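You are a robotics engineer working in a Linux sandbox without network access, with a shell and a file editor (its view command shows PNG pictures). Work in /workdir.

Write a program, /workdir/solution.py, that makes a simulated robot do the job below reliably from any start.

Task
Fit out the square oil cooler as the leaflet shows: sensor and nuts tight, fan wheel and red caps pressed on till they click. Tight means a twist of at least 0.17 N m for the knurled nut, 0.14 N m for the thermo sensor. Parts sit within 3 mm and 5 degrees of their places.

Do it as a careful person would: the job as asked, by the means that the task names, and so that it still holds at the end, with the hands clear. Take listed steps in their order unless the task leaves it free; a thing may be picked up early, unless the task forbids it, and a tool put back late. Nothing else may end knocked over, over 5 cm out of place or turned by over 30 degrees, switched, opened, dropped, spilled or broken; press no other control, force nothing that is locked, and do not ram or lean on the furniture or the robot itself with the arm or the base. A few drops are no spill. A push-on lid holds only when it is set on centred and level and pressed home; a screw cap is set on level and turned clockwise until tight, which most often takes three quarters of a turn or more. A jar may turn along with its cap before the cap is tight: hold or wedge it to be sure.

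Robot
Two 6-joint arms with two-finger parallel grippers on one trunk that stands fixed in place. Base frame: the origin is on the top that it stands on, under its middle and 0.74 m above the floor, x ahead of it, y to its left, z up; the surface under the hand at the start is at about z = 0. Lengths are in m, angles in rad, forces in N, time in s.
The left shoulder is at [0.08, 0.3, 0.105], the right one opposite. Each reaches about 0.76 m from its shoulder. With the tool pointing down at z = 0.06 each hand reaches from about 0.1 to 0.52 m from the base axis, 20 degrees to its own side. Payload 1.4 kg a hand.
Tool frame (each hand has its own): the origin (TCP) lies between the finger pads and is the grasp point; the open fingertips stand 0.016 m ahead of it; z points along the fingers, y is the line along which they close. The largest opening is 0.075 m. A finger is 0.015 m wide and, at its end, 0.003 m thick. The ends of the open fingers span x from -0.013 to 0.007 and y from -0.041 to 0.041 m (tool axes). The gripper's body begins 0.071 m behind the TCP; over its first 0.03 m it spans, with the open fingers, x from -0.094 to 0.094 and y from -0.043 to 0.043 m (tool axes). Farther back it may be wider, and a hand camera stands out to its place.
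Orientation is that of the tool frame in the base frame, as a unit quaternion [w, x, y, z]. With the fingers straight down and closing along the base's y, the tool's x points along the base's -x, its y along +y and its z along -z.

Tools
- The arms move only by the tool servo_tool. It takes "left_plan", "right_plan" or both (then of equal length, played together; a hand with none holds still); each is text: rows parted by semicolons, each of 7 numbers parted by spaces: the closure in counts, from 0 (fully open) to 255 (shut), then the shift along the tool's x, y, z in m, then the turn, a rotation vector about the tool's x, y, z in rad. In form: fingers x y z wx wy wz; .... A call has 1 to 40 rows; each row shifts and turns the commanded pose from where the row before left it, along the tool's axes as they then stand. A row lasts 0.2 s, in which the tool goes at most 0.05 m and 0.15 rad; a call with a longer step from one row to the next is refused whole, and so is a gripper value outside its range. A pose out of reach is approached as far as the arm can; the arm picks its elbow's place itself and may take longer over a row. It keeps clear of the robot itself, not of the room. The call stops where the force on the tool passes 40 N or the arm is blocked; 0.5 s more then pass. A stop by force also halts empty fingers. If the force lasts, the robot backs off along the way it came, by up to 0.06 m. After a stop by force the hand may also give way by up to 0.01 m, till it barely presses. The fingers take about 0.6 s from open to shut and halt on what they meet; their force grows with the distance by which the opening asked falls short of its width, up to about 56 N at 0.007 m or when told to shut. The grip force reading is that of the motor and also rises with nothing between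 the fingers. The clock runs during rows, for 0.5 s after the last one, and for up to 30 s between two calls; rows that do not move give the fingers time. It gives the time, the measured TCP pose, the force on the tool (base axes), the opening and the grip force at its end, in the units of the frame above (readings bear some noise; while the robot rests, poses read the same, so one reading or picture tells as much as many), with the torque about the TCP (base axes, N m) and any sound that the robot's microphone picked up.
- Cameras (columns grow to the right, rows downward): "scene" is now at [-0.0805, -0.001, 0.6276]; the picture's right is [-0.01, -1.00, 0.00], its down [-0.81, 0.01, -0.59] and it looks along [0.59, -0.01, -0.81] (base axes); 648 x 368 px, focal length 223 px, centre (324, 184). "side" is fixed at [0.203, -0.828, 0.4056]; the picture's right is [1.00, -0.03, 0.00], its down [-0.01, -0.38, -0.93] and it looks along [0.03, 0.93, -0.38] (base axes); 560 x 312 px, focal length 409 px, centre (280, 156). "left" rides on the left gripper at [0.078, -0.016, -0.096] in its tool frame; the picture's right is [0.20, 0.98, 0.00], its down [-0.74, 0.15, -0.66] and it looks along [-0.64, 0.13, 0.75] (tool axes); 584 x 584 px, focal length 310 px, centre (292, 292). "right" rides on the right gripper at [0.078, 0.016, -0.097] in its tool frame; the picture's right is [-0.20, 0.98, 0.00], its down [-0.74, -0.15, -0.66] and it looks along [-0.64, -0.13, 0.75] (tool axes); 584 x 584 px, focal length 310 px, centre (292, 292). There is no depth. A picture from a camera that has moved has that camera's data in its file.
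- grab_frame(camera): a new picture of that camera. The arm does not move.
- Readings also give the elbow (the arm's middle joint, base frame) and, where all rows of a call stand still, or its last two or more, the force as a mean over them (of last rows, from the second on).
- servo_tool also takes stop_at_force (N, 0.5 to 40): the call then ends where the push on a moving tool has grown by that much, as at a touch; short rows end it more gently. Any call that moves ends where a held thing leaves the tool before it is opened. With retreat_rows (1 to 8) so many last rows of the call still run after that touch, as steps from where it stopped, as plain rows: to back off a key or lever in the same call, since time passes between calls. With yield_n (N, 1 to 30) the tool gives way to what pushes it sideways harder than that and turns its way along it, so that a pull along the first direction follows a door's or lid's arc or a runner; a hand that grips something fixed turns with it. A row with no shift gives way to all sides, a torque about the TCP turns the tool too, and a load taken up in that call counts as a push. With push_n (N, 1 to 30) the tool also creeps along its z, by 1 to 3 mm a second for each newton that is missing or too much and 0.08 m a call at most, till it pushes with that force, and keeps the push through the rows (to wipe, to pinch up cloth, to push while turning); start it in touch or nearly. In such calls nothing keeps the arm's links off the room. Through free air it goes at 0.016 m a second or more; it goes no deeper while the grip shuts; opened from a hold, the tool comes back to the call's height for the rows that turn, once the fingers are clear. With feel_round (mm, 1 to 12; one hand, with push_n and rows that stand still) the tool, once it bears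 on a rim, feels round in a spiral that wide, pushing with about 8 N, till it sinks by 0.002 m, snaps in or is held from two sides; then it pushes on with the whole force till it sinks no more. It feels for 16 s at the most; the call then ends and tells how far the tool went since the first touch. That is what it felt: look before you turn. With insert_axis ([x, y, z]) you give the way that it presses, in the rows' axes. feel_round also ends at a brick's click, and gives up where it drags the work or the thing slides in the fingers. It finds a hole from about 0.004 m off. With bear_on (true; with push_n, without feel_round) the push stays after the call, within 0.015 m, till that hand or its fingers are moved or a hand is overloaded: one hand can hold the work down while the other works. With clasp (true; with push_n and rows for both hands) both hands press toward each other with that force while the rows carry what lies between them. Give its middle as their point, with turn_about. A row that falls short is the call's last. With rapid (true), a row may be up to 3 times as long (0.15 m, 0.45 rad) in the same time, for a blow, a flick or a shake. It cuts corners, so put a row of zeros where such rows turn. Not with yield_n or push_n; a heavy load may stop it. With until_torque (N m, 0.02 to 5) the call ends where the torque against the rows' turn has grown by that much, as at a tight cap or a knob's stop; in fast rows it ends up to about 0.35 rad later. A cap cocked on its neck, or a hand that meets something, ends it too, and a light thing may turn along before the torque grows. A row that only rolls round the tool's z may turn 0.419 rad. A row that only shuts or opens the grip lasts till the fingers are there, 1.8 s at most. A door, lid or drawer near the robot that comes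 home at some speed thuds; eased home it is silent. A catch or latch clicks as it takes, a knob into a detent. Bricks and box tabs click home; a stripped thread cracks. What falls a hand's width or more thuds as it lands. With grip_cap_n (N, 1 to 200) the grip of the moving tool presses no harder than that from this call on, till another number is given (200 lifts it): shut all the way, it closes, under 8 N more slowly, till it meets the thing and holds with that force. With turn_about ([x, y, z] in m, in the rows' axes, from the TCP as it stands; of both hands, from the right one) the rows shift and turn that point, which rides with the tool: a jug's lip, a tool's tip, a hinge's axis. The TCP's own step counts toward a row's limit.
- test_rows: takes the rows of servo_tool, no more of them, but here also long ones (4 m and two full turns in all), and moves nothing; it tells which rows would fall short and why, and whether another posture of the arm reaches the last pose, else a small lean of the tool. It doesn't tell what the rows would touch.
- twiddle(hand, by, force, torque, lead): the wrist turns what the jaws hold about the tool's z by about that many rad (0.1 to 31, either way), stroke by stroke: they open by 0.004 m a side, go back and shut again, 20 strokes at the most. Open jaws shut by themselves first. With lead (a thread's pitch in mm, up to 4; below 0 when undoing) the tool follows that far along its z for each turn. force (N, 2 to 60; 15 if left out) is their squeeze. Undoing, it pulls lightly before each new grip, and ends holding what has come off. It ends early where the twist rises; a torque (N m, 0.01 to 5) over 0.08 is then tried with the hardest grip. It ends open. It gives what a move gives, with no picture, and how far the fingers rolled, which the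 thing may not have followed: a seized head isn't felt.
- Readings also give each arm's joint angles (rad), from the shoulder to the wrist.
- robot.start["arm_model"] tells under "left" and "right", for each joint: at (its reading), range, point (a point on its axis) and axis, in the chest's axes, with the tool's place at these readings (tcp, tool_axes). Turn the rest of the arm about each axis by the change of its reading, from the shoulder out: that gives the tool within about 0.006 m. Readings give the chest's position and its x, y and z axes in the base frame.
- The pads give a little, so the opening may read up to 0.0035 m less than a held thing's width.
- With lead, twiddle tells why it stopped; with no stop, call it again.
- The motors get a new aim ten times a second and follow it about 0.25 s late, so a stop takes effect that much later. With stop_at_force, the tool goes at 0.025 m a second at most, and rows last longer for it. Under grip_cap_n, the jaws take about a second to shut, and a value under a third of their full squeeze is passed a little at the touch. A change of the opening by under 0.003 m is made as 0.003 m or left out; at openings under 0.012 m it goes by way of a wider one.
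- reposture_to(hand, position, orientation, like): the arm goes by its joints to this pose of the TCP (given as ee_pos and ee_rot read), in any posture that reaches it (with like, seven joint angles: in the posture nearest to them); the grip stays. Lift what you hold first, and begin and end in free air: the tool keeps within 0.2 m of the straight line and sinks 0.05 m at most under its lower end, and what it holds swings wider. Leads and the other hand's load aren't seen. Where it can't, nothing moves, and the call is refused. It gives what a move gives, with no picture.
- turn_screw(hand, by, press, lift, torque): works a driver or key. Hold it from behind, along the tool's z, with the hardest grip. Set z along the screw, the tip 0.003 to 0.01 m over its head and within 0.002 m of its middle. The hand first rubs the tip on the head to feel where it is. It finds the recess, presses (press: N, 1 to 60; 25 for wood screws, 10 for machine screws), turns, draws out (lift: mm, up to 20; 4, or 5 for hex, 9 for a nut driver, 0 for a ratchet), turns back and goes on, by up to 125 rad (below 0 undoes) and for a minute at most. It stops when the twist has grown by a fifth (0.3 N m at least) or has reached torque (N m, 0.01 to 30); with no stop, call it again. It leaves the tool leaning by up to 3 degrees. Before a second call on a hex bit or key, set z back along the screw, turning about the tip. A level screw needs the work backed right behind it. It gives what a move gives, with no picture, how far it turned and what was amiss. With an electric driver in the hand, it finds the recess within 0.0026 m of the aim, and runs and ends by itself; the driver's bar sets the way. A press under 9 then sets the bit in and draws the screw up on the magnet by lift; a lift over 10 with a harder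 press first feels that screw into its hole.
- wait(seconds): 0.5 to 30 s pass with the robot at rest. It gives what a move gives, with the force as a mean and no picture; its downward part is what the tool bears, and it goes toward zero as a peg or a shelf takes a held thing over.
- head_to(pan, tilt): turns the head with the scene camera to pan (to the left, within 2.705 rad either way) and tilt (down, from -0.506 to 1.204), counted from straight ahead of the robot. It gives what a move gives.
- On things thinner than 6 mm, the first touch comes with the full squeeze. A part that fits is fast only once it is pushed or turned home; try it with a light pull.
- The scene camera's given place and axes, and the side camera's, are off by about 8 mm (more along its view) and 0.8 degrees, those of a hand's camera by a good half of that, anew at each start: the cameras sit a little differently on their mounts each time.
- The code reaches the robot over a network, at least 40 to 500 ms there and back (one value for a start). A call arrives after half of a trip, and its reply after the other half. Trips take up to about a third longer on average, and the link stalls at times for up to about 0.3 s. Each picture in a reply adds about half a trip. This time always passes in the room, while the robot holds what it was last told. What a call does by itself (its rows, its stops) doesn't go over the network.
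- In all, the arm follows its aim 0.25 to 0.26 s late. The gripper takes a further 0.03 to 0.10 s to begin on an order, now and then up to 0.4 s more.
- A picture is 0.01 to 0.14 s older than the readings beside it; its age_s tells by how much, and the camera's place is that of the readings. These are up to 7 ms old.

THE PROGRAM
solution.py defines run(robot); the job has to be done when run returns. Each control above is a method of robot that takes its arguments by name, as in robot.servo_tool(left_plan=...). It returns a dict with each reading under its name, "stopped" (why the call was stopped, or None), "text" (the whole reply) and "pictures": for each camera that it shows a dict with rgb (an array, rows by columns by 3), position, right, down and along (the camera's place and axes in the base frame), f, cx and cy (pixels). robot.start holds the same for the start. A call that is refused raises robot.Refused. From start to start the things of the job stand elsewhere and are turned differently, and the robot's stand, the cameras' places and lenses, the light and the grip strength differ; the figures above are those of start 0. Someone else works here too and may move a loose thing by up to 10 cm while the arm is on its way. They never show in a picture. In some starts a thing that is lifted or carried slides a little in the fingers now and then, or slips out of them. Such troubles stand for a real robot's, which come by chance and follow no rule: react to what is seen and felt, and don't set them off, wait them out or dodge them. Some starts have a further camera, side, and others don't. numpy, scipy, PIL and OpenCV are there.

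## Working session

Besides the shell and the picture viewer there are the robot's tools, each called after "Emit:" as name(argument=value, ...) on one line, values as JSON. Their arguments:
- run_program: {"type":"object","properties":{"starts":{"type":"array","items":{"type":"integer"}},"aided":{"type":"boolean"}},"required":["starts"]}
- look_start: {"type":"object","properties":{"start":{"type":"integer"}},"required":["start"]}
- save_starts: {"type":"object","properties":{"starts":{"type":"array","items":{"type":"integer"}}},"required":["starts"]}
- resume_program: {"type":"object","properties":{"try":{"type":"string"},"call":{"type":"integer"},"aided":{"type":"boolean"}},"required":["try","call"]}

Start 0 reads:
time: 0.0
left_ee_pos: [0.3973, 0.2953, 0.1226]
left_ee_rot: [-0.003, 0.0, 1.0, -0.003]
left_wrist_force: [-0.5, 1.4, 0.0]
left_ft_torque: [-0.02, -0.04, 0.01]
left_width: 0.0749
left_grip_force: 0.0
left_joint angles: [0.009, 0.433, 0.0, 1.306, 1.407, 1.564, 0.009]
left_elbow: [0.191, 0.2989, 0.3449]
right_ee_pos: [0.3941, -0.2956, 0.1259]
right_ee_rot: [-0.012, 0.001, 1.0, 0.003]
right_wrist_force: [-0.7, -0.1, 0.9]
right_ft_torque: [0.02, 0.02, -0.02]
right_width: 0.0749
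right_grip_force: 0.1
right_joint angles: [0.009, 0.442, 0.0, 1.286, 1.44, 1.564, 0.01]
right_elbow: [0.1931, -0.299, 0.344]
chest position: [0.0002, 0.0001, 0.1052]
chest axes: [[1.0, 0.0, 0.0], [0.0, 1.0, 0.0], [0.0, 0.0, 1.0]]
head pan, tilt: [-0.012, 0.939]
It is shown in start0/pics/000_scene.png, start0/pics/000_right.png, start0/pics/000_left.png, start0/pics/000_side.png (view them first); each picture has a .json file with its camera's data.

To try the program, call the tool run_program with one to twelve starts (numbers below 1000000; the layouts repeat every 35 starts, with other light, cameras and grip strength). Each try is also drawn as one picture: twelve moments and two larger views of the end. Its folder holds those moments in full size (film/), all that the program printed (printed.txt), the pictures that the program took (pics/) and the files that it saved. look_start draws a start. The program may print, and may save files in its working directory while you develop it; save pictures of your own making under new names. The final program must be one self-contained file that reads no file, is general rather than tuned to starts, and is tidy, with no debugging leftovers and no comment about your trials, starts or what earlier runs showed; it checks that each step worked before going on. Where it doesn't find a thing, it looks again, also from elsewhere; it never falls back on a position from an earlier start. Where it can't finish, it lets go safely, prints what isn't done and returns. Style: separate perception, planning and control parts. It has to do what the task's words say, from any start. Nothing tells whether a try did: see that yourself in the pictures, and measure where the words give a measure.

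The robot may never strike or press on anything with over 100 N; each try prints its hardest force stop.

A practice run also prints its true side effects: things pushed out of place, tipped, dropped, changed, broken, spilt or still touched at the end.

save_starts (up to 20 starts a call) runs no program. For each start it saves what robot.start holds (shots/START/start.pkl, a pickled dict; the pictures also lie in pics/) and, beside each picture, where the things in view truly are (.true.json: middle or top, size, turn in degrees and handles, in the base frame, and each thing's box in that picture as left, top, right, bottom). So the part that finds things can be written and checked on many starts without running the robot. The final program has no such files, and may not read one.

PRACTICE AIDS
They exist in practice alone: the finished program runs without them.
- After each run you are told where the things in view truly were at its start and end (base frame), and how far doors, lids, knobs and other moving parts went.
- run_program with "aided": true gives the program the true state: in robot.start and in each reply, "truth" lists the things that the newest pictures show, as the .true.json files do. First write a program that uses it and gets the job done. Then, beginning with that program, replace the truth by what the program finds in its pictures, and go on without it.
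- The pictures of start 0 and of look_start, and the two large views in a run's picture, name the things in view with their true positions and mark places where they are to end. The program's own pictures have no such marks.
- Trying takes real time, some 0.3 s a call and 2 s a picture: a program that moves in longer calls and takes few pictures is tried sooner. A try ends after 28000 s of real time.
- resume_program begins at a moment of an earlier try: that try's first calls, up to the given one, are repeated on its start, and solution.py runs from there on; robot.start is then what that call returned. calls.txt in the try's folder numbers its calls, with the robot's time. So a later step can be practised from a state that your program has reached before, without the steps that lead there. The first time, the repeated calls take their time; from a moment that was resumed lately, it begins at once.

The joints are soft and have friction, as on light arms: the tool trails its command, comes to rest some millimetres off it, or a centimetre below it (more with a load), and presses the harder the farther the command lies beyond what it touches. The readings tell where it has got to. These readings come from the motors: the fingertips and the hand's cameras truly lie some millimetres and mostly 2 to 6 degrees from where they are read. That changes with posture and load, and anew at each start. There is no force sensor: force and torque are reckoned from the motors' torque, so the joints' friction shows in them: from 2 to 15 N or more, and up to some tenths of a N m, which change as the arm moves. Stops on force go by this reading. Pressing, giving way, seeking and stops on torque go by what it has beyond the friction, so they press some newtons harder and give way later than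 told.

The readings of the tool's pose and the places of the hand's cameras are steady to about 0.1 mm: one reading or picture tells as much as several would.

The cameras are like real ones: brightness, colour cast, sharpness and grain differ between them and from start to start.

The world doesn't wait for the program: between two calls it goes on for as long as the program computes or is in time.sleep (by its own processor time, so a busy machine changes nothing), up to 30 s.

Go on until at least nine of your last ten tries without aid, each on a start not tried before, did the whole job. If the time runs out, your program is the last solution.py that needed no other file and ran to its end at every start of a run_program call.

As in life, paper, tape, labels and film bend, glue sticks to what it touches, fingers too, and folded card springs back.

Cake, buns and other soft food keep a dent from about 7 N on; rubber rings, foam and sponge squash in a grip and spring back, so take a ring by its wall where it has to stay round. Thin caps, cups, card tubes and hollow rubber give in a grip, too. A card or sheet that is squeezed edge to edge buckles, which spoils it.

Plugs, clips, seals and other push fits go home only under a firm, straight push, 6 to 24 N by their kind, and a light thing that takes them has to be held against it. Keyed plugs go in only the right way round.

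```bash
cd /workdir && ls -laR . | head -50 && for f in start0/pics/*.json; do echo $f; cat $f; echo; done; nproc; python3 --version; free -g
```

```text
.:
total 16
drwxr-xr-x  4 agent agent 4096 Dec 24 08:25 .
drwxr-xr-x 22 root  root  4096 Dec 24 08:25 ..
drwxr-xr-x  2 agent agent 4096 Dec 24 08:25 pics
drwxr-xr-x  3 agent agent 4096 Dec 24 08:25 start0

./pics:
total 8
drwxr-xr-x 2 agent agent 4096 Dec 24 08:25 .
drwxr-xr-x 4 agent agent 4096 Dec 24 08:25 ..

./start0:
total 12
drwxr-xr-x 3 agent agent 4096 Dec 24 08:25 .
drwxr-xr-x 4 agent agent 4096 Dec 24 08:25 ..
drwxr-xr-x 2 agent agent 4096 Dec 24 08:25 pics

./start0/pics:
total 1560
drwxr-xr-x 2 agent agent   4096 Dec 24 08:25 .
drwxr-xr-x 3 agent agent   4096 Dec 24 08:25 ..
-rw-r--r-- 1 agent agent    197 Jan  1  1970 000_left.json
-rw-r--r-- 1 agent agent 485813 Jan  1  1970 000_left.png
-rw-r--r-- 1 agent agent    198 Jan  1  1970 000_right.json
-rw-r--r-- 1 agent agent 420568 Jan  1  1970 000_right.png
-rw-r--r-- 1 agent agent    199 Jan  1  1970 000_scene.json
-rw-r--r-- 1 agent agent 395813 Jan  1  1970 000_scene.png
-rw-r--r-- 1 agent agent    197 Jan  1  1970 000_side.json
-rw-r--r-- 1 agent agent 262337 Jan  1  1970 000_side.png
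start0/pics/000_left.json
{"position": [0.3197, 0.2793, 0.2199], "right": [-0.2009, 0.9796, -0.0049], "down": [0.742, 0.1555, 0.652], "along": [0.6395, 0.1274, -0.7582], "f": 310.3, "cx": 292.0, "cy": 292.0, "age_s": 0.024}
start0/pics/000_right.json
{"position": [0.318, -0.2795, 0.2246], "right": [0.2071, 0.9783, 0.0019], "down": [0.754, -0.1609, 0.6369], "along": [0.6233, -0.1305, -0.7709], "f": 310.3, "cx": 292.0, "cy": 292.0, "age_s": 0.045}
start0/pics/000_scene.json
{"position": [-0.0805, -0.001, 0.6276], "right": [-0.0123, -0.9999, 0.0], "down": [-0.807, 0.0099, -0.5905], "along": [0.5904, -0.0072, -0.8071], "f": 222.9, "cx": 324.0, "cy": 184.0, "age_s": 0.039}
start0/pics/000_side.json
{"position": [0.203, -0.828, 0.4056], "right": [0.9996, -0.0296, 0.0], "down": [-0.0111, -0.3753, -0.9268], "along": [0.0275, 0.9264, -0.3754], "f": 409.4, "cx": 280.0, "cy": 156.0, "age_s": 0.044}
2
Python 3.13.15
               total        used        free      shared  buff/cache   available
Mem:               3           0           3           0           0           3
Swap:              0           0           0
```

View /workdir/start0/pics/000_scene.png

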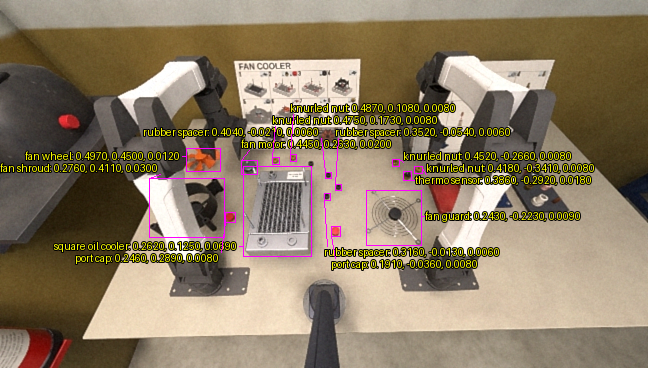

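View /workdir/start0/pics/000_right.png

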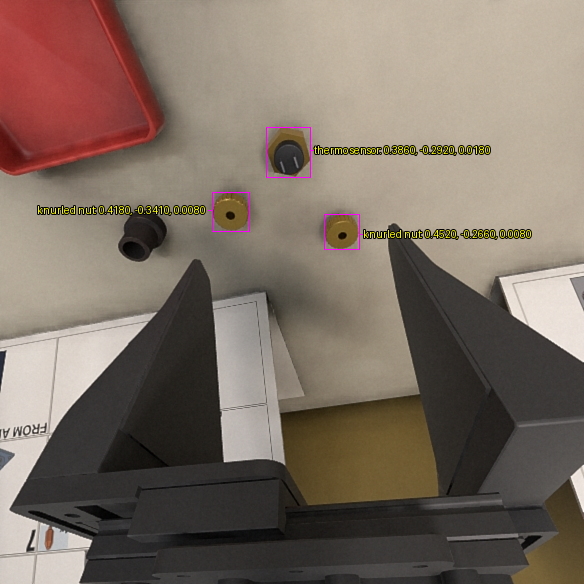

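View /workdir/start0/pics/000_left.png

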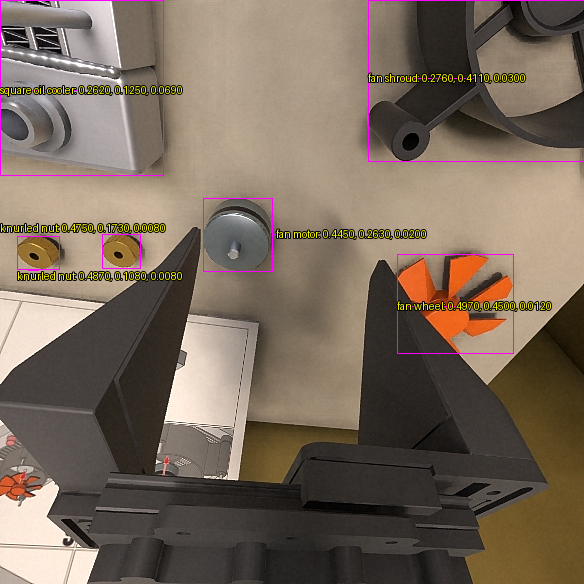

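View /workdir/start0/pics/000_side.png

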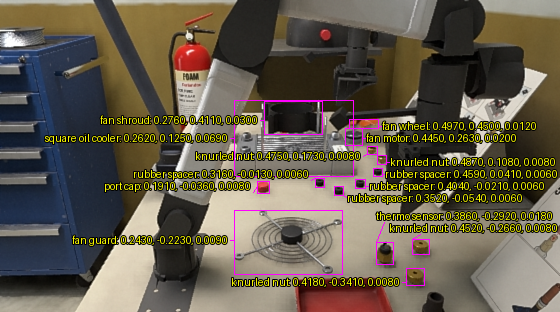

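Emit:
save_starts(starts=[0,1,2,3,4,5,6,7,8,9,10,11,12,13,14,15,16,17,18,19])

```text
shots/0: start.pkl, pics/000_scene.true.json, pics/000_right.true.json, pics/000_left.true.json, pics/000_side.true.json
shots/1: start.pkl, pics/000_scene.true.json, pics/000_right.true.json, pics/000_left.true.json, pics/000_side.true.json
shots/2: start.pkl, pics/000_scene.true.json, pics/000_right.true.json, pics/000_left.true.json, pics/000_side.true.json
shots/3: start.pkl, pics/000_scene.true.json, pics/000_right.true.json, pics/000_left.true.json, pics/000_side.true.json
shots/4: start.pkl, pics/000_scene.true.json, pics/000_right.true.json, pics/000_left.true.json, pics/000_side.true.json
shots/5: start.pkl, pics/000_scene.true.json, pics/000_right.true.json, pics/000_left.true.json, pics/000_side.true.json
shots/6: start.pkl, pics/000_scene.true.json, pics/000_right.true.json, pics/000_left.true.json, pics/000_side.true.json
shots/7: start.pkl, pics/000_scene.true.json, pics/000_right.true.json, pics/000_left.true.json, pics/000_side.true.json
shots/8: start.pkl, pics/000_scene.true.json, pics/000_right.true.json, pics/000_left.true.json, pics/000_side.true.json
shots/9: start.pkl, pics/000_scene.true.json, pics/000_right.true.json, pics/000_left.true.json, pics/000_side.true.json
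shots/10: start.pkl, pics/000_scene.true.json, pics/000_right.true.json, pics/000_left.true.json, pics/000_side.true.json
shots/11: start.pkl, pics/000_scene.true.json, pics/000_right.true.json, pics/000_left.true.json, pics/000_side.true.json
shots/12: start.pkl, pics/000_scene.true.json, pics/000_right.true.json, pics/000_left.true.json, pics/000_side.true.json
shots/13: start.pkl, pics/000_scene.true.json, pics/000_right.true.json, pics/000_left.true.json, pics/000_side.true.json
shots/14: start.pkl, pics/000_scene.true.json, pics/000_right.true.json, pics/000_left.true.json, pics/000_side.true.json
shots/15: start.pkl, pics/000_scene.true.json, pics/000_right.true.json, pics/000_left.true.json, pics/000_side.true.json
shots/16: start.pkl, pics/000_scene.true.json, pics/000_right.true.json, pics/000_left.true.json, pics/000_side.true.json
shots/17: start.pkl, pics/000_scene.true.json, pics/000_right.true.json, pics/000_left.true.json, pics/000_side.true.json
shots/18: start.pkl, pics/000_scene.true.json, pics/000_right.true.json, pics/000_left.true.json, pics/000_side.true.json
shots/19: start.pkl, pics/000_scene.true.json, pics/000_right.true.json, pics/000_left.true.json, pics/000_side.true.json
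```

Emit:
save_starts(starts=[20,21,22,23,24,25,26,27,28,29,30,31,32,33,34,35,36,37,38,39])

```text
shots/20: start.pkl, pics/000_scene.true.json, pics/000_right.true.json, pics/000_left.true.json, pics/000_side.true.json
shots/21: start.pkl, pics/000_scene.true.json, pics/000_right.true.json, pics/000_left.true.json, pics/000_side.true.json
shots/22: start.pkl, pics/000_scene.true.json, pics/000_right.true.json, pics/000_left.true.json, pics/000_side.true.json
shots/23: start.pkl, pics/000_scene.true.json, pics/000_right.true.json, pics/000_left.true.json, pics/000_side.true.json
shots/24: start.pkl, pics/000_scene.true.json, pics/000_right.true.json, pics/000_left.true.json, pics/000_side.true.json
shots/25: start.pkl, pics/000_scene.true.json, pics/000_right.true.json, pics/000_left.true.json, pics/000_side.true.json
shots/26: start.pkl, pics/000_scene.true.json, pics/000_right.true.json, pics/000_left.true.json, pics/000_side.true.json
shots/27: start.pkl, pics/000_scene.true.json, pics/000_right.true.json, pics/000_left.true.json, pics/000_side.true.json
shots/28: start.pkl, pics/000_scene.true.json, pics/000_right.true.json, pics/000_left.true.json, pics/000_side.true.json
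shots/29: start.pkl, pics/000_scene.true.json, pics/000_right.true.json, pics/000_left.true.json, pics/000_side.true.json
shots/30: start.pkl, pics/000_scene.true.json, pics/000_right.true.json, pics/000_left.true.json, pics/000_side.true.json
shots/31: start.pkl, pics/000_scene.true.json, pics/000_right.true.json, pics/000_left.true.json, pics/000_side.true.json
shots/32: start.pkl, pics/000_scene.true.json, pics/000_right.true.json, pics/000_left.true.json, pics/000_side.true.json
shots/33: start.pkl, pics/000_scene.true.json, pics/000_right.true.json, pics/000_left.true.json, pics/000_side.true.json
shots/34: start.pkl, pics/000_scene.true.json, pics/000_right.true.json, pics/000_left.true.json, pics/000_side.true.json
shots/35: start.pkl, pics/000_scene.true.json, pics/000_right.true.json, pics/000_left.true.json, pics/000_side.true.json
shots/36: start.pkl, pics/000_scene.true.json, pics/000_right.true.json, pics/000_left.true.json, pics/000_side.true.json
shots/37: start.pkl, pics/000_scene.true.json, pics/000_right.true.json, pics/000_left.true.json, pics/000_side.true.json
shots/38: start.pkl, pics/000_scene.true.json, pics/000_right.true.json, pics/000_left.true.json, pics/000_side.true.json
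shots/39: start.pkl, pics/000_scene.true.json, pics/000_right.true.json, pics/000_left.true.json, pics/000_side.true.json
```

```bash
cd /workdir && ls shots/0 shots/0/pics; cat shots/0/pics/000_scene.true.json; echo; python3 -c "
import pickle
d=pickle.load(open('shots/0/start.pkl','rb'))
for k,v in d.items():
    if k=='pictures':
        for c,p in v.items(): print(c,{a:(b if a!='rgb' else b.shape) for a,b in p.items()})
    else: print(k,':',v)
"; pip list 2>/dev/null; which gcc g++ cc clang
```

```text
shots/0:
pics
start.pkl

shots/0/pics:
000_left.json
000_left.png
000_left.true.json
000_right.json
000_right.png
000_right.true.json
000_scene.json
000_scene.png
000_scene.true.json
000_side.json
000_side.png
000_side.true.json
{"time_s": 0.0, "things": [{"name": "square oil cooler", "centre": [0.262, 0.125, 0.069], "size": [0.276, 0.172, 0.138], "yaw": 180.0, "tilt": 0, "foot_top_z": [0.0, 0.138], "box": [243, 166, 311, 256]}, {"name": "fan shroud", "centre": [0.276, 0.411, 0.03], "size": [0.161, 0.161, 0.06], "yaw": -175.0, "tilt": 0, "foot_top_z": [0.0, 0.06], "box": [149, 178, 224, 237]}, {"name": "fan motor", "centre": [0.445, 0.263, 0.02], "size": [0.048, 0.048, 0.04], "yaw": 154.0, "tilt": 0, "foot_top_z": [0.0, 0.04], "box": [241, 160, 257, 174]}, {"name": "fan guard", "centre": [0.243, -0.223, 0.009], "size": [0.159, 0.159, 0.017], "yaw": 75.0, "tilt": 0, "foot_top_z": [0.0, 0.017], "box": [366, 190, 421, 245]}, {"name": "rubber spacer", "centre": [0.459, 0.041, 0.006], "size": [0.02, 0.02, 0.012], "yaw": -30.0, "tilt": 0, "foot_top_z": [0.0, 0.012]}, {"name": "rubber spacer", "centre": [0.352, -0.054, 0.006], "size": [0.02, 0.02, 0.012], "yaw": 100.0, "tilt": 0, "foot_top_z": [0.0, 0.012], "box": [335, 184, 341, 190]}, {"name": "rubber spacer", "centre":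 [0.316, -0.013, 0.006], "size": [0.02, 0.02, 0.012], "yaw": -168.0, "tilt": 0, "foot_top_z": [0.0, 0.012], "box": [324, 193, 330, 200]}, {"name": "rubber spacer", "centre": [0.404, -0.021, 0.006], "size": [0.02, 0.02, 0.012], "yaw": -141.0, "tilt": 0, "foot_top_z": [0.0, 0.012], "box": [325, 172, 331, 178]}, {"name": "fan wheel", "centre": [0.497, 0.45, 0.012], "size": [0.124, 0.125, 0.024], "yaw": -87.0, "tilt": 0, "foot_top_z": [0.0, 0.024], "box": [186, 148, 220, 171]}, {"name": "knurled nut", "centre": [0.475, 0.173, 0.008], "size": [0.024, 0.024, 0.016], "yaw": -56.0, "tilt": 0, "foot_top_z": [0.0, 0.016], "box": [272, 157, 279, 164]}, {"name": "knurled nut", "centre": [0.418, -0.341, 0.008], "size": [0.024, 0.024, 0.016], "yaw": 57.0, "tilt": 0, "foot_top_z": [0.0, 0.016], "box": [414, 166, 422, 173]}, {"name": "knurled nut", "centre": [0.487, 0.108, 0.008], "size": [0.024, 0.024, 0.016], "yaw": 65.0, "tilt": 0, "foot_top_z": [0.0, 0.016], "box": [290, 154, 296, 161]}, {"name": "knurled nut", "centre": [0.452, -0.266, 0.008], "size": [0.024, 0.024, 0.016], "yaw": -95.0, "tilt": 0, "foot_top_z": [0.0, 0.016], "box": [392, 159, 399, 166]}, {"name": "port cap", "centre": [0.246, 0.289, 0.008], "size": [0.026, 0.026, 0.016], "yaw": -82.0, "tilt": 0, "foot_top_z": [0.0, 0.016], "box": [225, 212, 235, 222]}, {"name": "port cap", "centre": [0.191, -0.036, 0.008], "size": [0.026, 0.026, 0.016], "yaw": -151.0, "tilt": 0, "foot_top_z": [0.0, 0.016], "box": [331, 226, 340, 236]}, {"name": "thermo sensor", "centre": [0.386, -0.292, 0.018], "size": [0.023, 0.027, 0.035], "yaw": 96.0, "tilt": 0, "foot_top_z": [0.0, 0.035], "box": [403, 171, 411, 180]}]}
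stopped : None
text : time: 0.0
left_ee_pos: [0.3973, 0.2953, 0.1226]
left_ee_rot: [-0.003, 0.0, 1.0, -0.003]
left_wrist_force: [-0.5, 1.4, 0.0]
left_ft_torque: [-0.02, -0.04, 0.01]
left_width: 0.0749
left_grip_force: 0.0
left_joint angles: [0.009, 0.433, 0.0, 1.306, 1.407, 1.564, 0.009]
left_elbow: [0.191, 0.2989, 0.3449]
right_ee_pos: [0.3941, -0.2956, 0.1259]
right_ee_rot: [-0.012, 0.001, 1.0, 0.003]
right_wrist_force: [-0.7, -0.1, 0.9]
right_ft_torque: [0.02, 0.02, -0.02]
right_width: 0.0749
right_grip_force: 0.1
right_joint angles: [0.009, 0.442, 0.0, 1.286, 1.44, 1.564, 0.01]
right_elbow: [0.1931, -0.299, 0.344]
chest position: [0.0002, 0.0001, 0.1052]
chest axes: [[1.0, 0.0, 0.0], [0.0, 1.0, 0.0], [0.0, 0.0, 1.0]]
head pan, tilt: [-0.012, 0.939]
time : 0.0
left_ee_pos : [0.3973, 0.2953, 0.1226]
left_ee_rot : [-0.003, 0.0, 1.0, -0.003]
left_wrist_force : [-0.5, 1.4, 0.0]
left_ft_torque : [-0.02, -0.04, 0.01]
left_width : 0.0749
left_grip_force : 0.0
left_joint angles : [0.009, 0.433, 0.0, 1.306, 1.407, 1.564, 0.009]
left_elbow : [0.191, 0.2989, 0.3449]
right_ee_pos : [0.3941, -0.2956, 0.1259]
right_ee_rot : [-0.012, 0.001, 1.0, 0.003]
right_wrist_force : [-0.7, -0.1, 0.9]
right_ft_torque : [0.02, 0.02, -0.02]
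right_width : 0.0749
right_grip_force : 0.1
right_joint angles : [0.009, 0.442, 0.0, 1.286, 1.44, 1.564, 0.01]
right_elbow : [0.1931, -0.299, 0.344]
chest position : [0.0002, 0.0001, 0.1052]
chest axes : [[1.0, 0.0, 0.0], [0.0, 1.0, 0.0], [0.0, 0.0, 1.0]]
head pan, tilt : [-0.012, 0.939]
scene {'position': array([-0.0805, -0.001 ,  0.6276]), 'right': array([-0.0123, -0.9999,  0.    ]), 'down': array([-0.807 ,  0.0099, -0.5905]), 'along': array([ 0.5904, -0.0072, -0.8071]), 'f': 222.9, 'cx': 324.0, 'cy': 184.0, 'age_s': 0.039, 'rgb': (368, 648, 3)}
right {'position': array([ 0.318 , -0.2795,  0.2246]), 'right': array([0.2071, 0.9783, 0.0019]), 'down': array([ 0.754 , -0.1609,  0.6369]), 'along': array([ 0.6233, -0.1305, -0.7709]), 'f': 310.3, 'cx': 292.0, 'cy': 292.0, 'age_s': 0.045, 'rgb': (584, 584, 3)}
left {'position': array([0.3197, 0.2793, 0.2199]), 'right': array([-0.2009,  0.9796, -0.0049]), 'down': array([0.742 , 0.1555, 0.652 ]), 'along': array([ 0.6395,  0.1274, -0.7582]), 'f': 310.3, 'cx': 292.0, 'cy': 292.0, 'age_s': 0.024, 'rgb': (584, 584, 3)}
side {'position': array([ 0.203 , -0.828 ,  0.4056]), 'right': array([ 0.9996, -0.0296,  0.    ]), 'down': array([-0.0111, -0.3753, -0.9268]), 'along': array([ 0.0275,  0.9264, -0.3754]), 'f': 409.4, 'cx': 280.0, 'cy': 156.0, 'age_s': 0.044, 'rgb': (312, 560, 3)}
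arm_model : {'left': {'at': [0.00925, 0.43319, 0.0, 1.30603, 1.40691, 1.56434, 0.00925], 'range': [[-2.58309, 3.01942], [-1.53589, 2.05949], [0.0, 0.0], [0.03491, 3.05433], [-1.53589, 1.53589], [0.03491, 3.10669], [-2.05949, 2.05949]], 'point': [[0.06, 0.3, -0.0409], [0.08, 0.2998, 0.0], [0.08, 0.2998, 0.0], [0.1908, 0.2988, 0.2396], [0.4424, 0.2964, 0.2577], [0.4816, 0.2961, 0.1835], [0.4419, 0.2962, 0.1484]], 'axis': [[0.0, 0.0, -1.0], [0.0093, 1.0, 0.0], [0.0, 0.0, 0.0], [0.0093, 1.0, 0.0], [0.0093, 1.0, 0.0], [0.9999, -0.0093, -0.0047], [0.0047, 0.0064, 1.0]], 'slides': [False, False, False, False, False, False, False], 'tcp': [0.3973, 0.2954, 0.0176], 'tool_axes': [[-1.0, 0.0001, 0.0047], [0.0001, 1.0, -0.0064], [-0.0047, -0.0064, -1.0]]}, 'right': {'at': [0.00838, 0.44104, 0.0, 1.28578, 1.43937, 1.56399, 0.01047], 'range': [[-2.58309, 3.01942], [-1.53589, 2.05949], [0.0, 0.0], [0.03491, 3.05433], [-1.53589, 1.53589], [0.03491, 3.10669], [-2.05949, 2.05949]], 'point': [[0.06, -0.3, -0.0409], [0.08, -0.2998, 0.0], [0.08, -0.2998, 0.0], [0.1927, -0.2989, 0.2388], [0.444, -0.2968, 0.26], [0.4817, -0.2965, 0.185], [0.4413, -0.2966, 0.1507]], 'axis': [[0.0, 0.0, 1.0], [-0.0084, 1.0, 0.0], [0.0, 0.0, 0.0], [-0.0084, 1.0, 0.0], [-0.0084, 1.0, 0.0], [-0.9997, -0.0084, 0.0246], [-0.0247, 0.0066, -0.9997]], 'slides': [False, False, False, False, False, False, False], 'tcp': [0.3941, -0.2956, 0.0208], 'tool_axes': [[-0.9997, 0.0022, 0.0247], [0.0023, 1.0, 0.0065], [-0.0247, 0.0066, -0.9997]]}}which: no gcc in (/usr/local/sbin:/usr/local/bin:/usr/sbin:/usr/bin:/sbin:/bin)
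which: no g++ in (/usr/local/sbin:/usr/local/bin:/usr/sbin:/usr/bin:/sbin:/bin)
which: no cc in (/usr/local/sbin:/usr/local/bin:/usr/sbin:/usr/bin:/sbin:/bin)
which: no clang in (/usr/local/sbin:/usr/local/bin:/usr/sbin:/usr/bin:/sbin:/bin)
```

```bash
cd /workdir && mkdir -p v && python3 -c "
import cv2, numpy as np, scipy
print(cv2.__version__, np.__version__, scipy.__version__)
im=cv2.imread('shots/0/pics/000_scene.png')
cv2.imwrite('v/a.png',cv2.resize(im,None,fx=2.5,fy=2.5,interpolation=cv2.INTER_CUBIC))
ims=[cv2.imread(f'shots/{i}/pics/000_scene.png') for i in range(1,13)]
print([i.shape for i in ims])
ims=[cv2.resize(i,(648,368)) for i in ims]
cv2.imwrite('v/b.png',np.vstack([np.hstack(ims[i:i+3]) for i in range(0,12,3)]))
"; python3 -c "
import pkgutil
print([m.name for m in pkgutil.iter_modules() if 'site-packages' in str(m.module_finder)])"
```

```text
4.12.0 2.3.5 1.16.1
[(368, 648, 3), (368, 648, 3), (368, 648, 3), (368, 648, 3), (368, 648, 3), (368, 648, 3), (368, 648, 3), (368, 648, 3), (368, 648, 3), (368, 648, 3), (368, 648, 3), (368, 648, 3)]
['OpenGL', 'PIL', 'absl', 'etils', 'fsspec', 'glfw', 'importlib_resources', 'mujoco', 'numpy', 'scipy', 'typing_extensions', 'zipp']
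```

View /workdir/v/a.png

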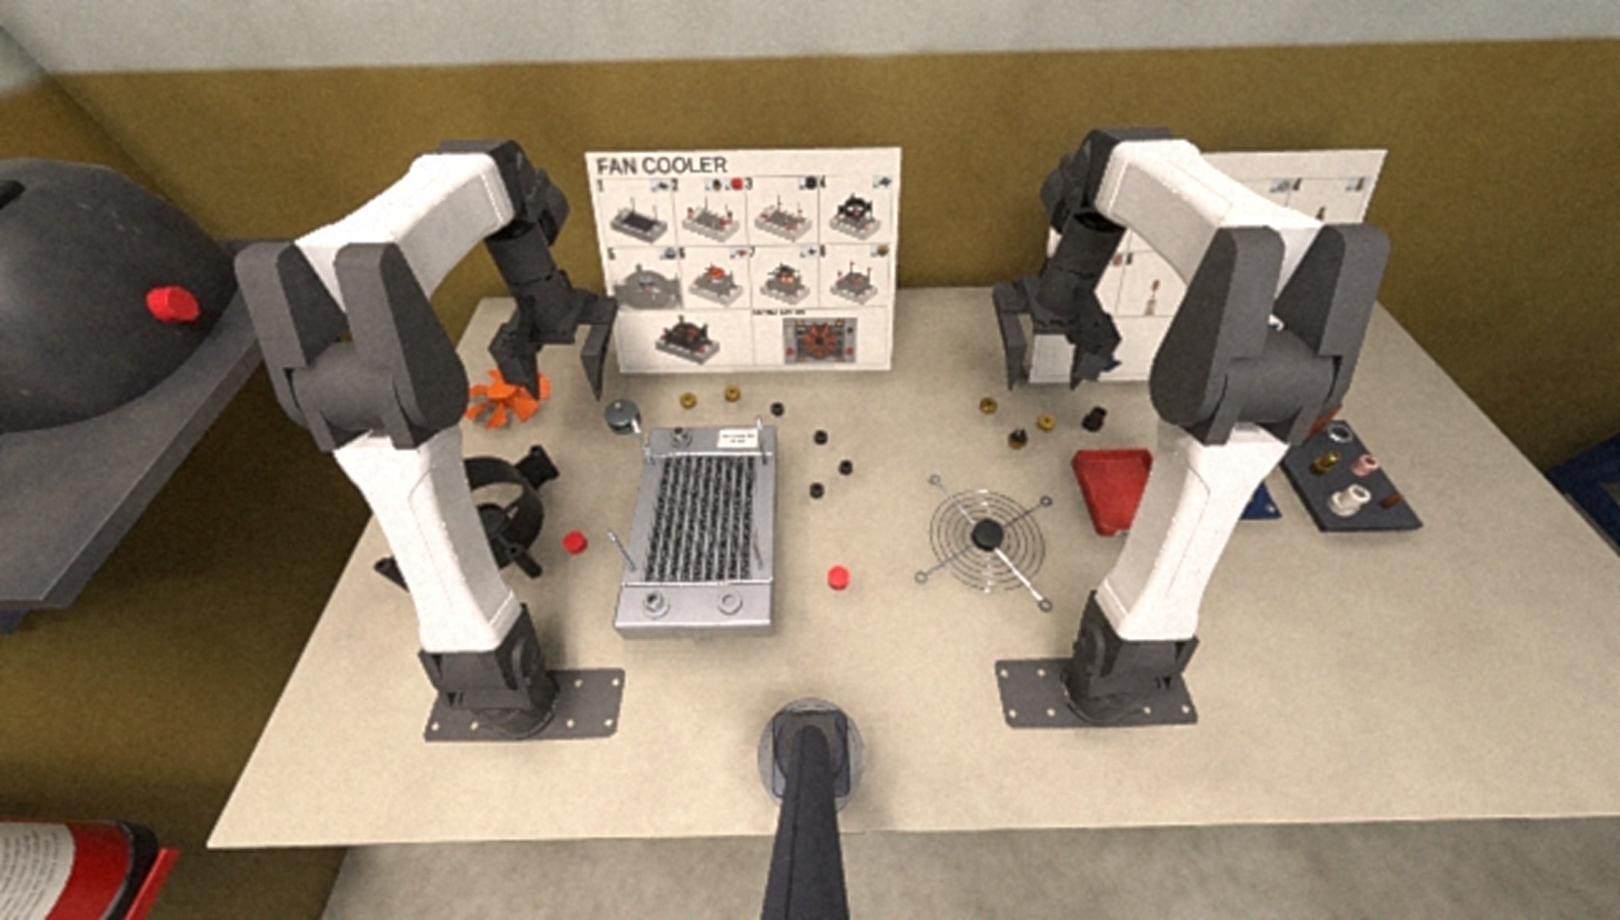

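View /workdir/v/b.png

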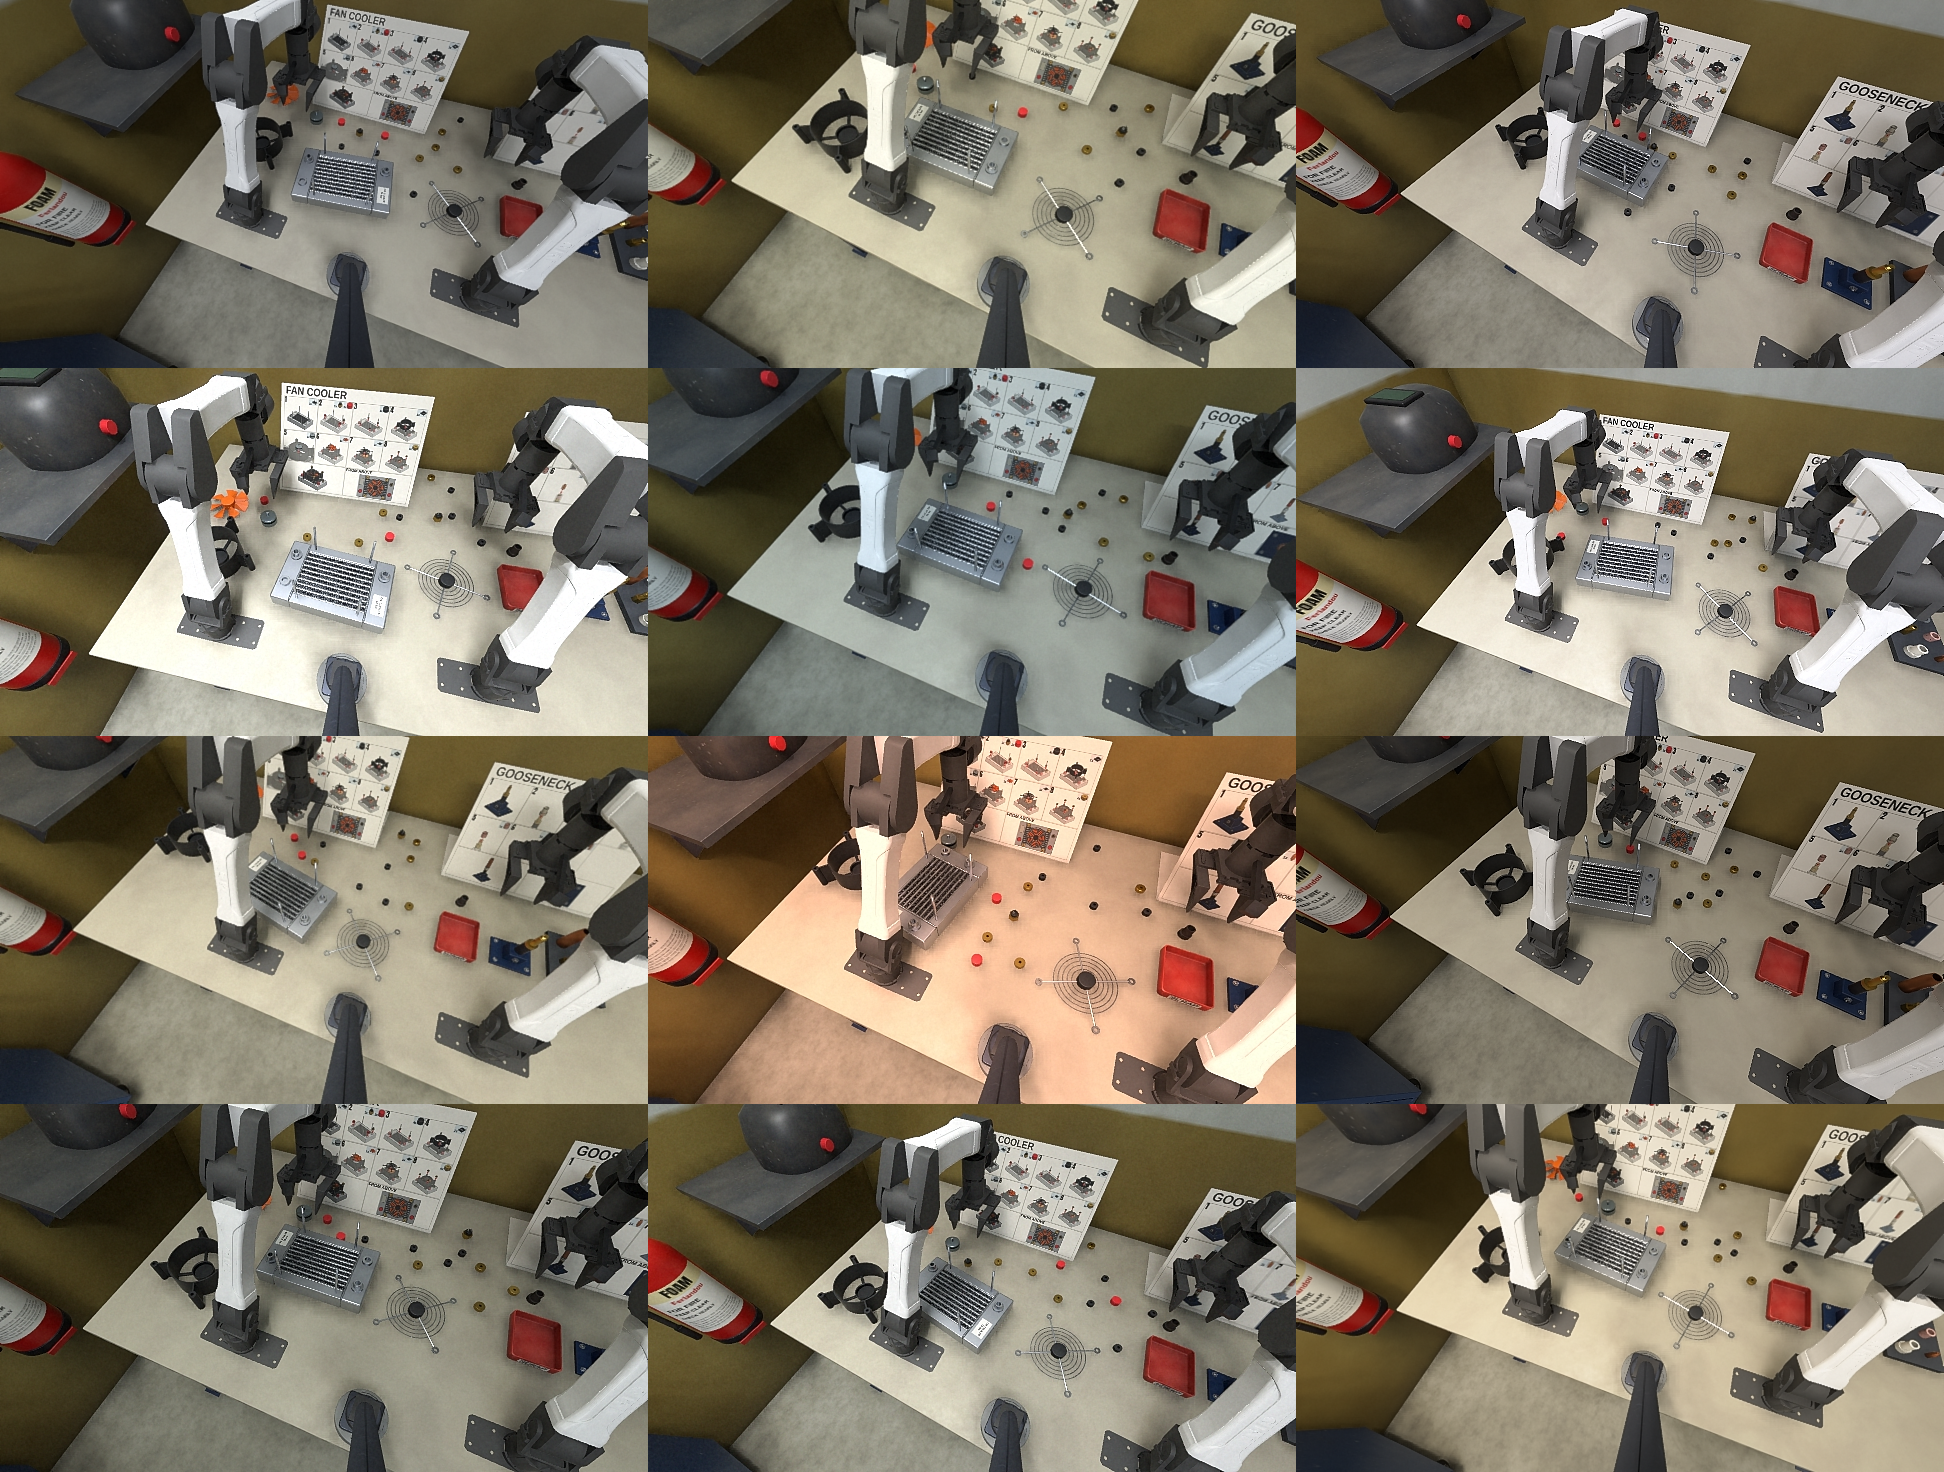

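```bash
cd /workdir && cat > lay.py <<'E'
import json,pickle,glob,numpy as np
def truth(s):
    out={}
    for f in glob.glob(f'shots/{s}/pics/*.true.json'):
        for t in json.load(open(f))['things']:
            out[(t['name'],tuple(t['centre']))]=t
    return list(out.values())
if __name__=='__main__':
    import collections
    A=collections.defaultdict(list)
    for s in range(40):
        T=truth(s); d=pickle.load(open(f'shots/{s}/start.pkl','rb'))
        c=[t for t in T if 'cooler' in t['name']][0]
        g=lambda n:[t for t in T if n in t['name']]
        print(s,len(T),c['centre'][:2],c['yaw'],c['size'],'sh',[(t['centre'][:2],t['yaw']) for t in g('shroud')],'wh',[t['centre'][:2] for t in g('wheel')],'gd',[t['centre'][:2] for t in g('guard')],[ (k[0:2],p['f']) for k,p in d['pictures'].items()][:3],c['foot_top_z'])
        for t in T: A[t['name']].append(t['centre']+t['size']+[t['tilt']])
    for k,v in A.items():
        v=np.array(v);print(k,len(v),v.min(0),v.max(0))
E
python3 lay.py
```

```text
0 16 [0.262, 0.125] 180.0 [0.276, 0.172, 0.138] sh [([0.276, 0.411], -175.0)] wh [[0.497, 0.45]] gd [[0.243, -0.223]] [('sc', 222.9), ('ri', 310.3), ('le', 310.3)] [0.0, 0.138]
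1 16 [0.246, 0.086] 98.0 [0.276, 0.172, 0.138] sh [([0.303, 0.39], -91.0)] wh [[0.551, 0.426]] gd [[0.268, -0.236]] [('sc', 228.8), ('ri', 310.3), ('le', 310.3)] [0.0, 0.138]
2 16 [0.253, 0.236] -88.0 [0.276, 0.172, 0.138] sh [([0.166, 0.497], -100.0)] wh [[0.589, 0.529]] gd [[0.199, -0.069]] [('sc', 291.4), ('ri', 310.3), ('le', 310.3)] [0.0, 0.138]
3 16 [0.325, 0.29] -90.0 [0.276, 0.172, 0.138] sh [([0.28, 0.567], 66.0)] wh [[0.588, 0.623]] gd [[0.203, -0.015]] [('sc', 258.3), ('ri', 310.3), ('le', 310.3)] [0.0, 0.138]
4 16 [0.215, 0.054] 85.0 [0.276, 0.172, 0.138] sh [([0.237, 0.385], -50.0)] wh [[0.433, 0.435]] gd [[0.29, -0.227]] [('sc', 264.6), ('ri', 310.3), ('le', 310.3)] [0.0, 0.138]
5 16 [0.269, 0.196] -92.0 [0.276, 0.172, 0.138] sh [([0.248, 0.514], -67.0)] wh [[0.601, 0.546]] gd [[0.259, -0.123]] [('sc', 280.2), ('ri', 310.3), ('le', 310.3)] [0.0, 0.138]
6 16 [0.289, 0.125] -83.0 [0.276, 0.172, 0.138] sh [([0.225, 0.427], -180.0)] wh [[0.488, 0.498]] gd [[0.239, -0.177]] [('sc', 238.1), ('ri', 310.3), ('le', 310.3)] [0.0, 0.138]
7 16 [0.243, 0.28] -103.0 [0.276, 0.172, 0.138] sh [([0.347, 0.647], -172.0)] wh [[0.62, 0.613]] gd [[0.196, 0.019]] [('sc', 247.7), ('ri', 310.3), ('le', 310.3)] [0.0, 0.138]
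8 16 [0.29, 0.301] -11.0 [0.276, 0.172, 0.138] sh [([0.293, 0.533], 94.0)] wh [[0.49, 0.567]] gd [[0.209, -0.115]] [('sc', 290.2), ('ri', 310.3), ('le', 310.3)] [0.0, 0.138]
9 16 [0.299, 0.277] -74.0 [0.276, 0.172, 0.138] sh [([0.18, 0.556], -109.0)] wh [[0.578, 0.642]] gd [[0.208, -0.035]] [('sc', 259.2), ('ri', 310.3), ('le', 310.3)] [0.0, 0.138]
10 16 [0.304, 0.213] -90.0 [0.276, 0.172, 0.138] sh [([0.184, 0.491], 165.0)] wh [[0.472, 0.513]] gd [[0.28, -0.05]] [('sc', 288.9), ('ri', 310.3), ('le', 310.3)] [0.0, 0.138]
11 16 [0.222, 0.241] 81.0 [0.276, 0.172, 0.138] sh [([0.138, 0.497], -173.0)] wh [[0.439, 0.523]] gd [[0.217, -0.06]] [('sc', 250.1), ('ri', 310.3), ('le', 310.3)] [0.0, 0.138]
12 16 [0.291, 0.187] -97.0 [0.276, 0.172, 0.138] sh [([0.195, 0.463], -152.0)] wh [[0.59, 0.502]] gd [[0.195, -0.085]] [('sc', 247.0), ('ri', 310.3), ('le', 310.3)] [0.0, 0.138]
13 16 [0.275, 0.24] -90.0 [0.276, 0.172, 0.138] sh [([0.238, 0.546], 110.0)] wh [[0.431, 0.624]] gd [[0.169, -0.062]] [('sc', 229.0), ('ri', 310.3), ('le', 310.3)] [0.0, 0.138]
14 16 [0.259, 0.121] -91.0 [0.276, 0.172, 0.138] sh [([0.227, 0.48], 60.0)] wh [[0.578, 0.467]] gd [[0.257, -0.138]] [('sc', 233.3), ('ri', 310.3), ('le', 310.3)] [0.0, 0.138]
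15 16 [0.297, 0.187] -90.0 [0.276, 0.172, 0.138] sh [([0.242, 0.457], 160.0)] wh [[0.512, 0.541]] gd [[0.174, -0.07]] [('sc', 294.3), ('ri', 310.3), ('le', 310.3)] [0.0, 0.138]
16 16 [0.308, 0.094] -89.0 [0.276, 0.172, 0.138] sh [([0.301, 0.399], 42.0)] wh [[0.519, 0.443]] gd [[0.307, -0.158]] [('sc', 243.0), ('ri', 310.3), ('le', 310.3)] [0.0, 0.138]
17 16 [0.279, 0.194] -93.0 [0.276, 0.172, 0.138] sh [([0.341, 0.529], -81.0)] wh [[0.57, 0.555]] gd [[0.276, -0.06]] [('sc', 304.7), ('ri', 310.3), ('le', 310.3)] [0.0, 0.138]
18 16 [0.335, 0.089] 101.0 [0.276, 0.172, 0.138] sh [([0.248, 0.408], 32.0)] wh [[0.506, 0.448]] gd [[0.254, -0.165]] [('sc', 278.3), ('ri', 310.3), ('le', 310.3)] [0.0, 0.138]
19 16 [0.262, 0.325] 104.0 [0.276, 0.172, 0.138] sh [([0.286, 0.609], -101.0)] wh [[0.489, 0.631]] gd [[0.203, -0.006]] [('sc', 263.1), ('ri', 310.3), ('le', 310.3)] [0.0, 0.138]
20 16 [0.234, 0.113] 104.0 [0.276, 0.172, 0.138] sh [([0.282, 0.397], -19.0)] wh [[0.514, 0.435]] gd [[0.267, -0.159]] [('sc', 228.4), ('ri', 310.3), ('le', 310.3)] [0.0, 0.138]
21 16 [0.293, 0.092] -80.0 [0.276, 0.172, 0.138] sh [([0.234, 0.375], 120.0)] wh [[0.563, 0.43]] gd [[0.358, -0.176]] [('sc', 291.7), ('ri', 310.3), ('le', 310.3)] [0.0, 0.138]
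22 16 [0.284, 0.122] -83.0 [0.276, 0.172, 0.138] sh [([0.253, 0.447], 179.0)] wh [[0.46, 0.486]] gd [[0.22, -0.184]] [('sc', 287.0), ('ri', 310.3), ('le', 310.3)] [0.0, 0.138]
23 16 [0.298, 0.18] -88.0 [0.276, 0.172, 0.138] sh [([0.176, 0.46], -82.0)] wh [[0.556, 0.526]] gd [[0.231, -0.066]] [('sc', 226.7), ('ri', 310.3), ('le', 310.3)] [0.0, 0.138]
24 16 [0.242, 0.057] 99.0 [0.276, 0.172, 0.138] sh [([0.234, 0.355], -63.0)] wh [[0.535, 0.479]] gd [[0.26, -0.234]] [('sc', 305.6), ('ri', 310.3), ('le', 310.3)] [0.0, 0.138]
25 16 [0.315, 0.2] -92.0 [0.276, 0.172, 0.138] sh [([0.242, 0.459], 87.0)] wh [[0.431, 0.506]] gd [[0.17, -0.107]] [('sc', 261.8), ('ri', 310.3), ('le', 310.3)] [0.0, 0.138]
26 16 [0.244, 0.529] -179.0 [0.276, 0.172, 0.138] sh [([0.192, 0.779], -77.0)] wh [[0.62, 0.821]] gd [[0.262, 0.171]] [('sc', 254.9), ('ri', 310.3), ('le', 310.3)] [0.0, 0.138]
27 16 [0.275, 0.24] -90.0 [0.276, 0.172, 0.138] sh [([0.169, 0.539], -77.0)] wh [[0.521, 0.585]] gd [[0.169, -0.089]] [('sc', 236.7), ('ri', 310.3), ('le', 310.3)] [0.0, 0.138]
28 16 [0.276, 0.296] -84.0 [0.276, 0.172, 0.138] sh [([0.171, 0.552], 5.0)] wh [[0.563, 0.643]] gd [[0.214, 0.017]] [('sc', 249.6), ('ri', 310.3), ('le', 310.3)] [0.0, 0.138]
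29 16 [0.325, 0.29] -90.0 [0.276, 0.172, 0.138] sh [([0.218, 0.572], -56.0)] wh [[0.526, 0.616]] gd [[0.217, 0.01]] [('sc', 223.6), ('ri', 310.3), ('le', 310.3)] [0.0, 0.138]
30 16 [0.262, 0.298] 101.0 [0.276, 0.172, 0.138] sh [([0.189, 0.584], 145.0)] wh [[0.578, 0.656]] gd [[0.268, -0.039]] [('sc', 273.1), ('ri', 310.3), ('le', 310.3)] [0.0, 0.138]
31 16 [0.227, 0.149] -95.0 [0.276, 0.172, 0.138] sh [([0.269, 0.459], -175.0)] wh [[0.533, 0.492]] gd [[0.305, -0.105]] [('sc', 230.3), ('ri', 310.3), ('le', 310.3)] [0.0, 0.138]
32 16 [0.307, 0.143] -90.0 [0.276, 0.172, 0.138] sh [([0.238, 0.392], 6.0)] wh [[0.468, 0.455]] gd [[0.185, -0.122]] [('sc', 277.4), ('ri', 310.3), ('le', 310.3)] [0.0, 0.138]
33 16 [0.299, 0.22] -9.0 [0.276, 0.172, 0.138] sh [([0.294, 0.531], 28.0)] wh [[0.496, 0.472]] gd [[0.194, -0.131]] [('sc', 233.5), ('ri', 310.3), ('le', 310.3)] [0.0, 0.138]
34 16 [0.261, 0.199] -98.0 [0.276, 0.172, 0.138] sh [([0.288, 0.508], 58.0)] wh [[0.565, 0.536]] gd [[0.231, -0.063]] [('sc', 261.5), ('ri', 310.3), ('le', 310.3)] [0.0, 0.138]
35 16 [0.262, 0.125] 180.0 [0.276, 0.172, 0.138] sh [([0.276, 0.411], -175.0)] wh [[0.497, 0.45]] gd [[0.243, -0.223]] [('sc', 289.8), ('ri', 310.3), ('le', 310.3)] [0.0, 0.138]
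36 16 [0.246, 0.086] 98.0 [0.276, 0.172, 0.138] sh [([0.303, 0.39], -91.0)] wh [[0.551, 0.426]] gd [[0.268, -0.236]] [('sc', 251.3), ('ri', 310.3), ('le', 310.3)] [0.0, 0.138]
37 16 [0.253, 0.236] -88.0 [0.276, 0.172, 0.138] sh [([0.166, 0.497], -100.0)] wh [[0.589, 0.529]] gd [[0.199, -0.069]] [('sc', 286.1), ('ri', 310.3), ('le', 310.3)] [0.0, 0.138]
38 16 [0.325, 0.29] -90.0 [0.276, 0.172, 0.138] sh [([0.28, 0.567], 66.0)] wh [[0.588, 0.623]] gd [[0.203, -0.015]] [('sc', 262.6), ('ri', 310.3), ('le', 310.3)] [0.0, 0.138]
39 16 [0.215, 0.054] 85.0 [0.276, 0.172, 0.138] sh [([0.237, 0.385], -50.0)] wh [[0.433, 0.435]] gd [[0.29, -0.227]] [('sc', 231.8), ('ri', 310.3), ('le', 310.3)] [0.0, 0.138]
square oil cooler 40 [0.215 0.054 0.069 0.276 0.172 0.138 0.   ] [0.335 0.529 0.069 0.276 0.172 0.138 0.   ]
fan shroud 40 [0.138 0.355 0.03  0.161 0.161 0.06  0.   ] [0.347 0.779 0.03  0.161 0.161 0.06  0.   ]
fan motor 40 [0.285 0.159 0.02  0.048 0.048 0.04  0.   ] [0.498 0.655 0.02  0.048 0.048 0.04  0.   ]
fan guard 40 [ 0.169 -0.236  0.009  0.159  0.159  0.017  0.   ] [0.358 0.171 0.009 0.159 0.159 0.017 0.   ]
rubber spacer 160 [ 0.192 -0.33   0.006  0.02   0.02   0.012  0.   ] [0.69  0.561 0.006 0.02  0.02  0.012 0.   ]
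fan wheel 40 [0.431 0.426 0.012 0.124 0.125 0.024 0.   ] [0.62  0.821 0.012 0.124 0.125 0.024 0.   ]
knurled nut 160 [ 0.187 -0.354  0.008  0.024  0.024  0.016  0.   ] [0.696 0.459 0.008 0.024 0.024 0.016 0.   ]
port cap 80 [ 0.162 -0.207  0.008  0.026  0.026  0.016  0.   ] [0.506 0.738 0.008 0.026 0.026 0.016 0.   ]
thermo sensor 40 [ 0.306 -0.292  0.018  0.023  0.027  0.035  0.   ] [0.665 0.395 0.018 0.023 0.027 0.035 0.   ]
```

```bash
cd /workdir && cat > plotlay.py <<'E'
from lay import truth
import cv2,numpy as np
S=230
tiles=[]
for s in range(35):
    im=np.full((200,320,3),255,np.uint8)
    P=lambda x,y:(int(215-y*S),int(185-x*S))
    for y in(.3,-.3):
        cv2.circle(im,P(.06,y),9,(0,0,0),-1); cv2.circle(im,P(.06,y),int(.5*S),(200,200,200),1)
    for t in truth(s):
        x,y,_=t['centre'];n=t['name']
        if 'cooler' in n:
            a=np.radians(t['yaw']);R=np.array([[np.cos(a),-np.sin(a)],[np.sin(a),np.cos(a)]])
            pts=[P(*(R@np.array([i*.138,j*.086])+[x,y])) for i,j in((1,1),(1,-1),(-1,-1),(-1,1))]
            cv2.polylines(im,[np.array(pts)],True,(100,100,100),1);cv2.line(im,pts[0],pts[1],(255,0,0),2)
        else:
            col={'fan shroud':(0,0,0),'fan motor':(200,150,0),'fan guard':(150,150,150),'rubber spacer':(0,0,0),'fan wheel':(0,120,255),'knurled nut':(0,200,220),'port cap':(0,0,255),'thermo sensor':(0,160,0)}[n]
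            cv2.circle(im,P(x,y),int(t['size'][0]/2*S+.5),col,-1 if t['size'][0]<.06 else 1)
    cv2.putText(im,str(s),(3,15),0,.5,(0,0,0));cv2.rectangle(im,(0,0),(319,199),(0,0,0))
    tiles.append(im)
cv2.imwrite('v/a.png',np.vstack([np.hstack(tiles[i:i+5]) for i in range(0,35,5)]))
E
python3 plotlay.py
```

```text
(no output)
```

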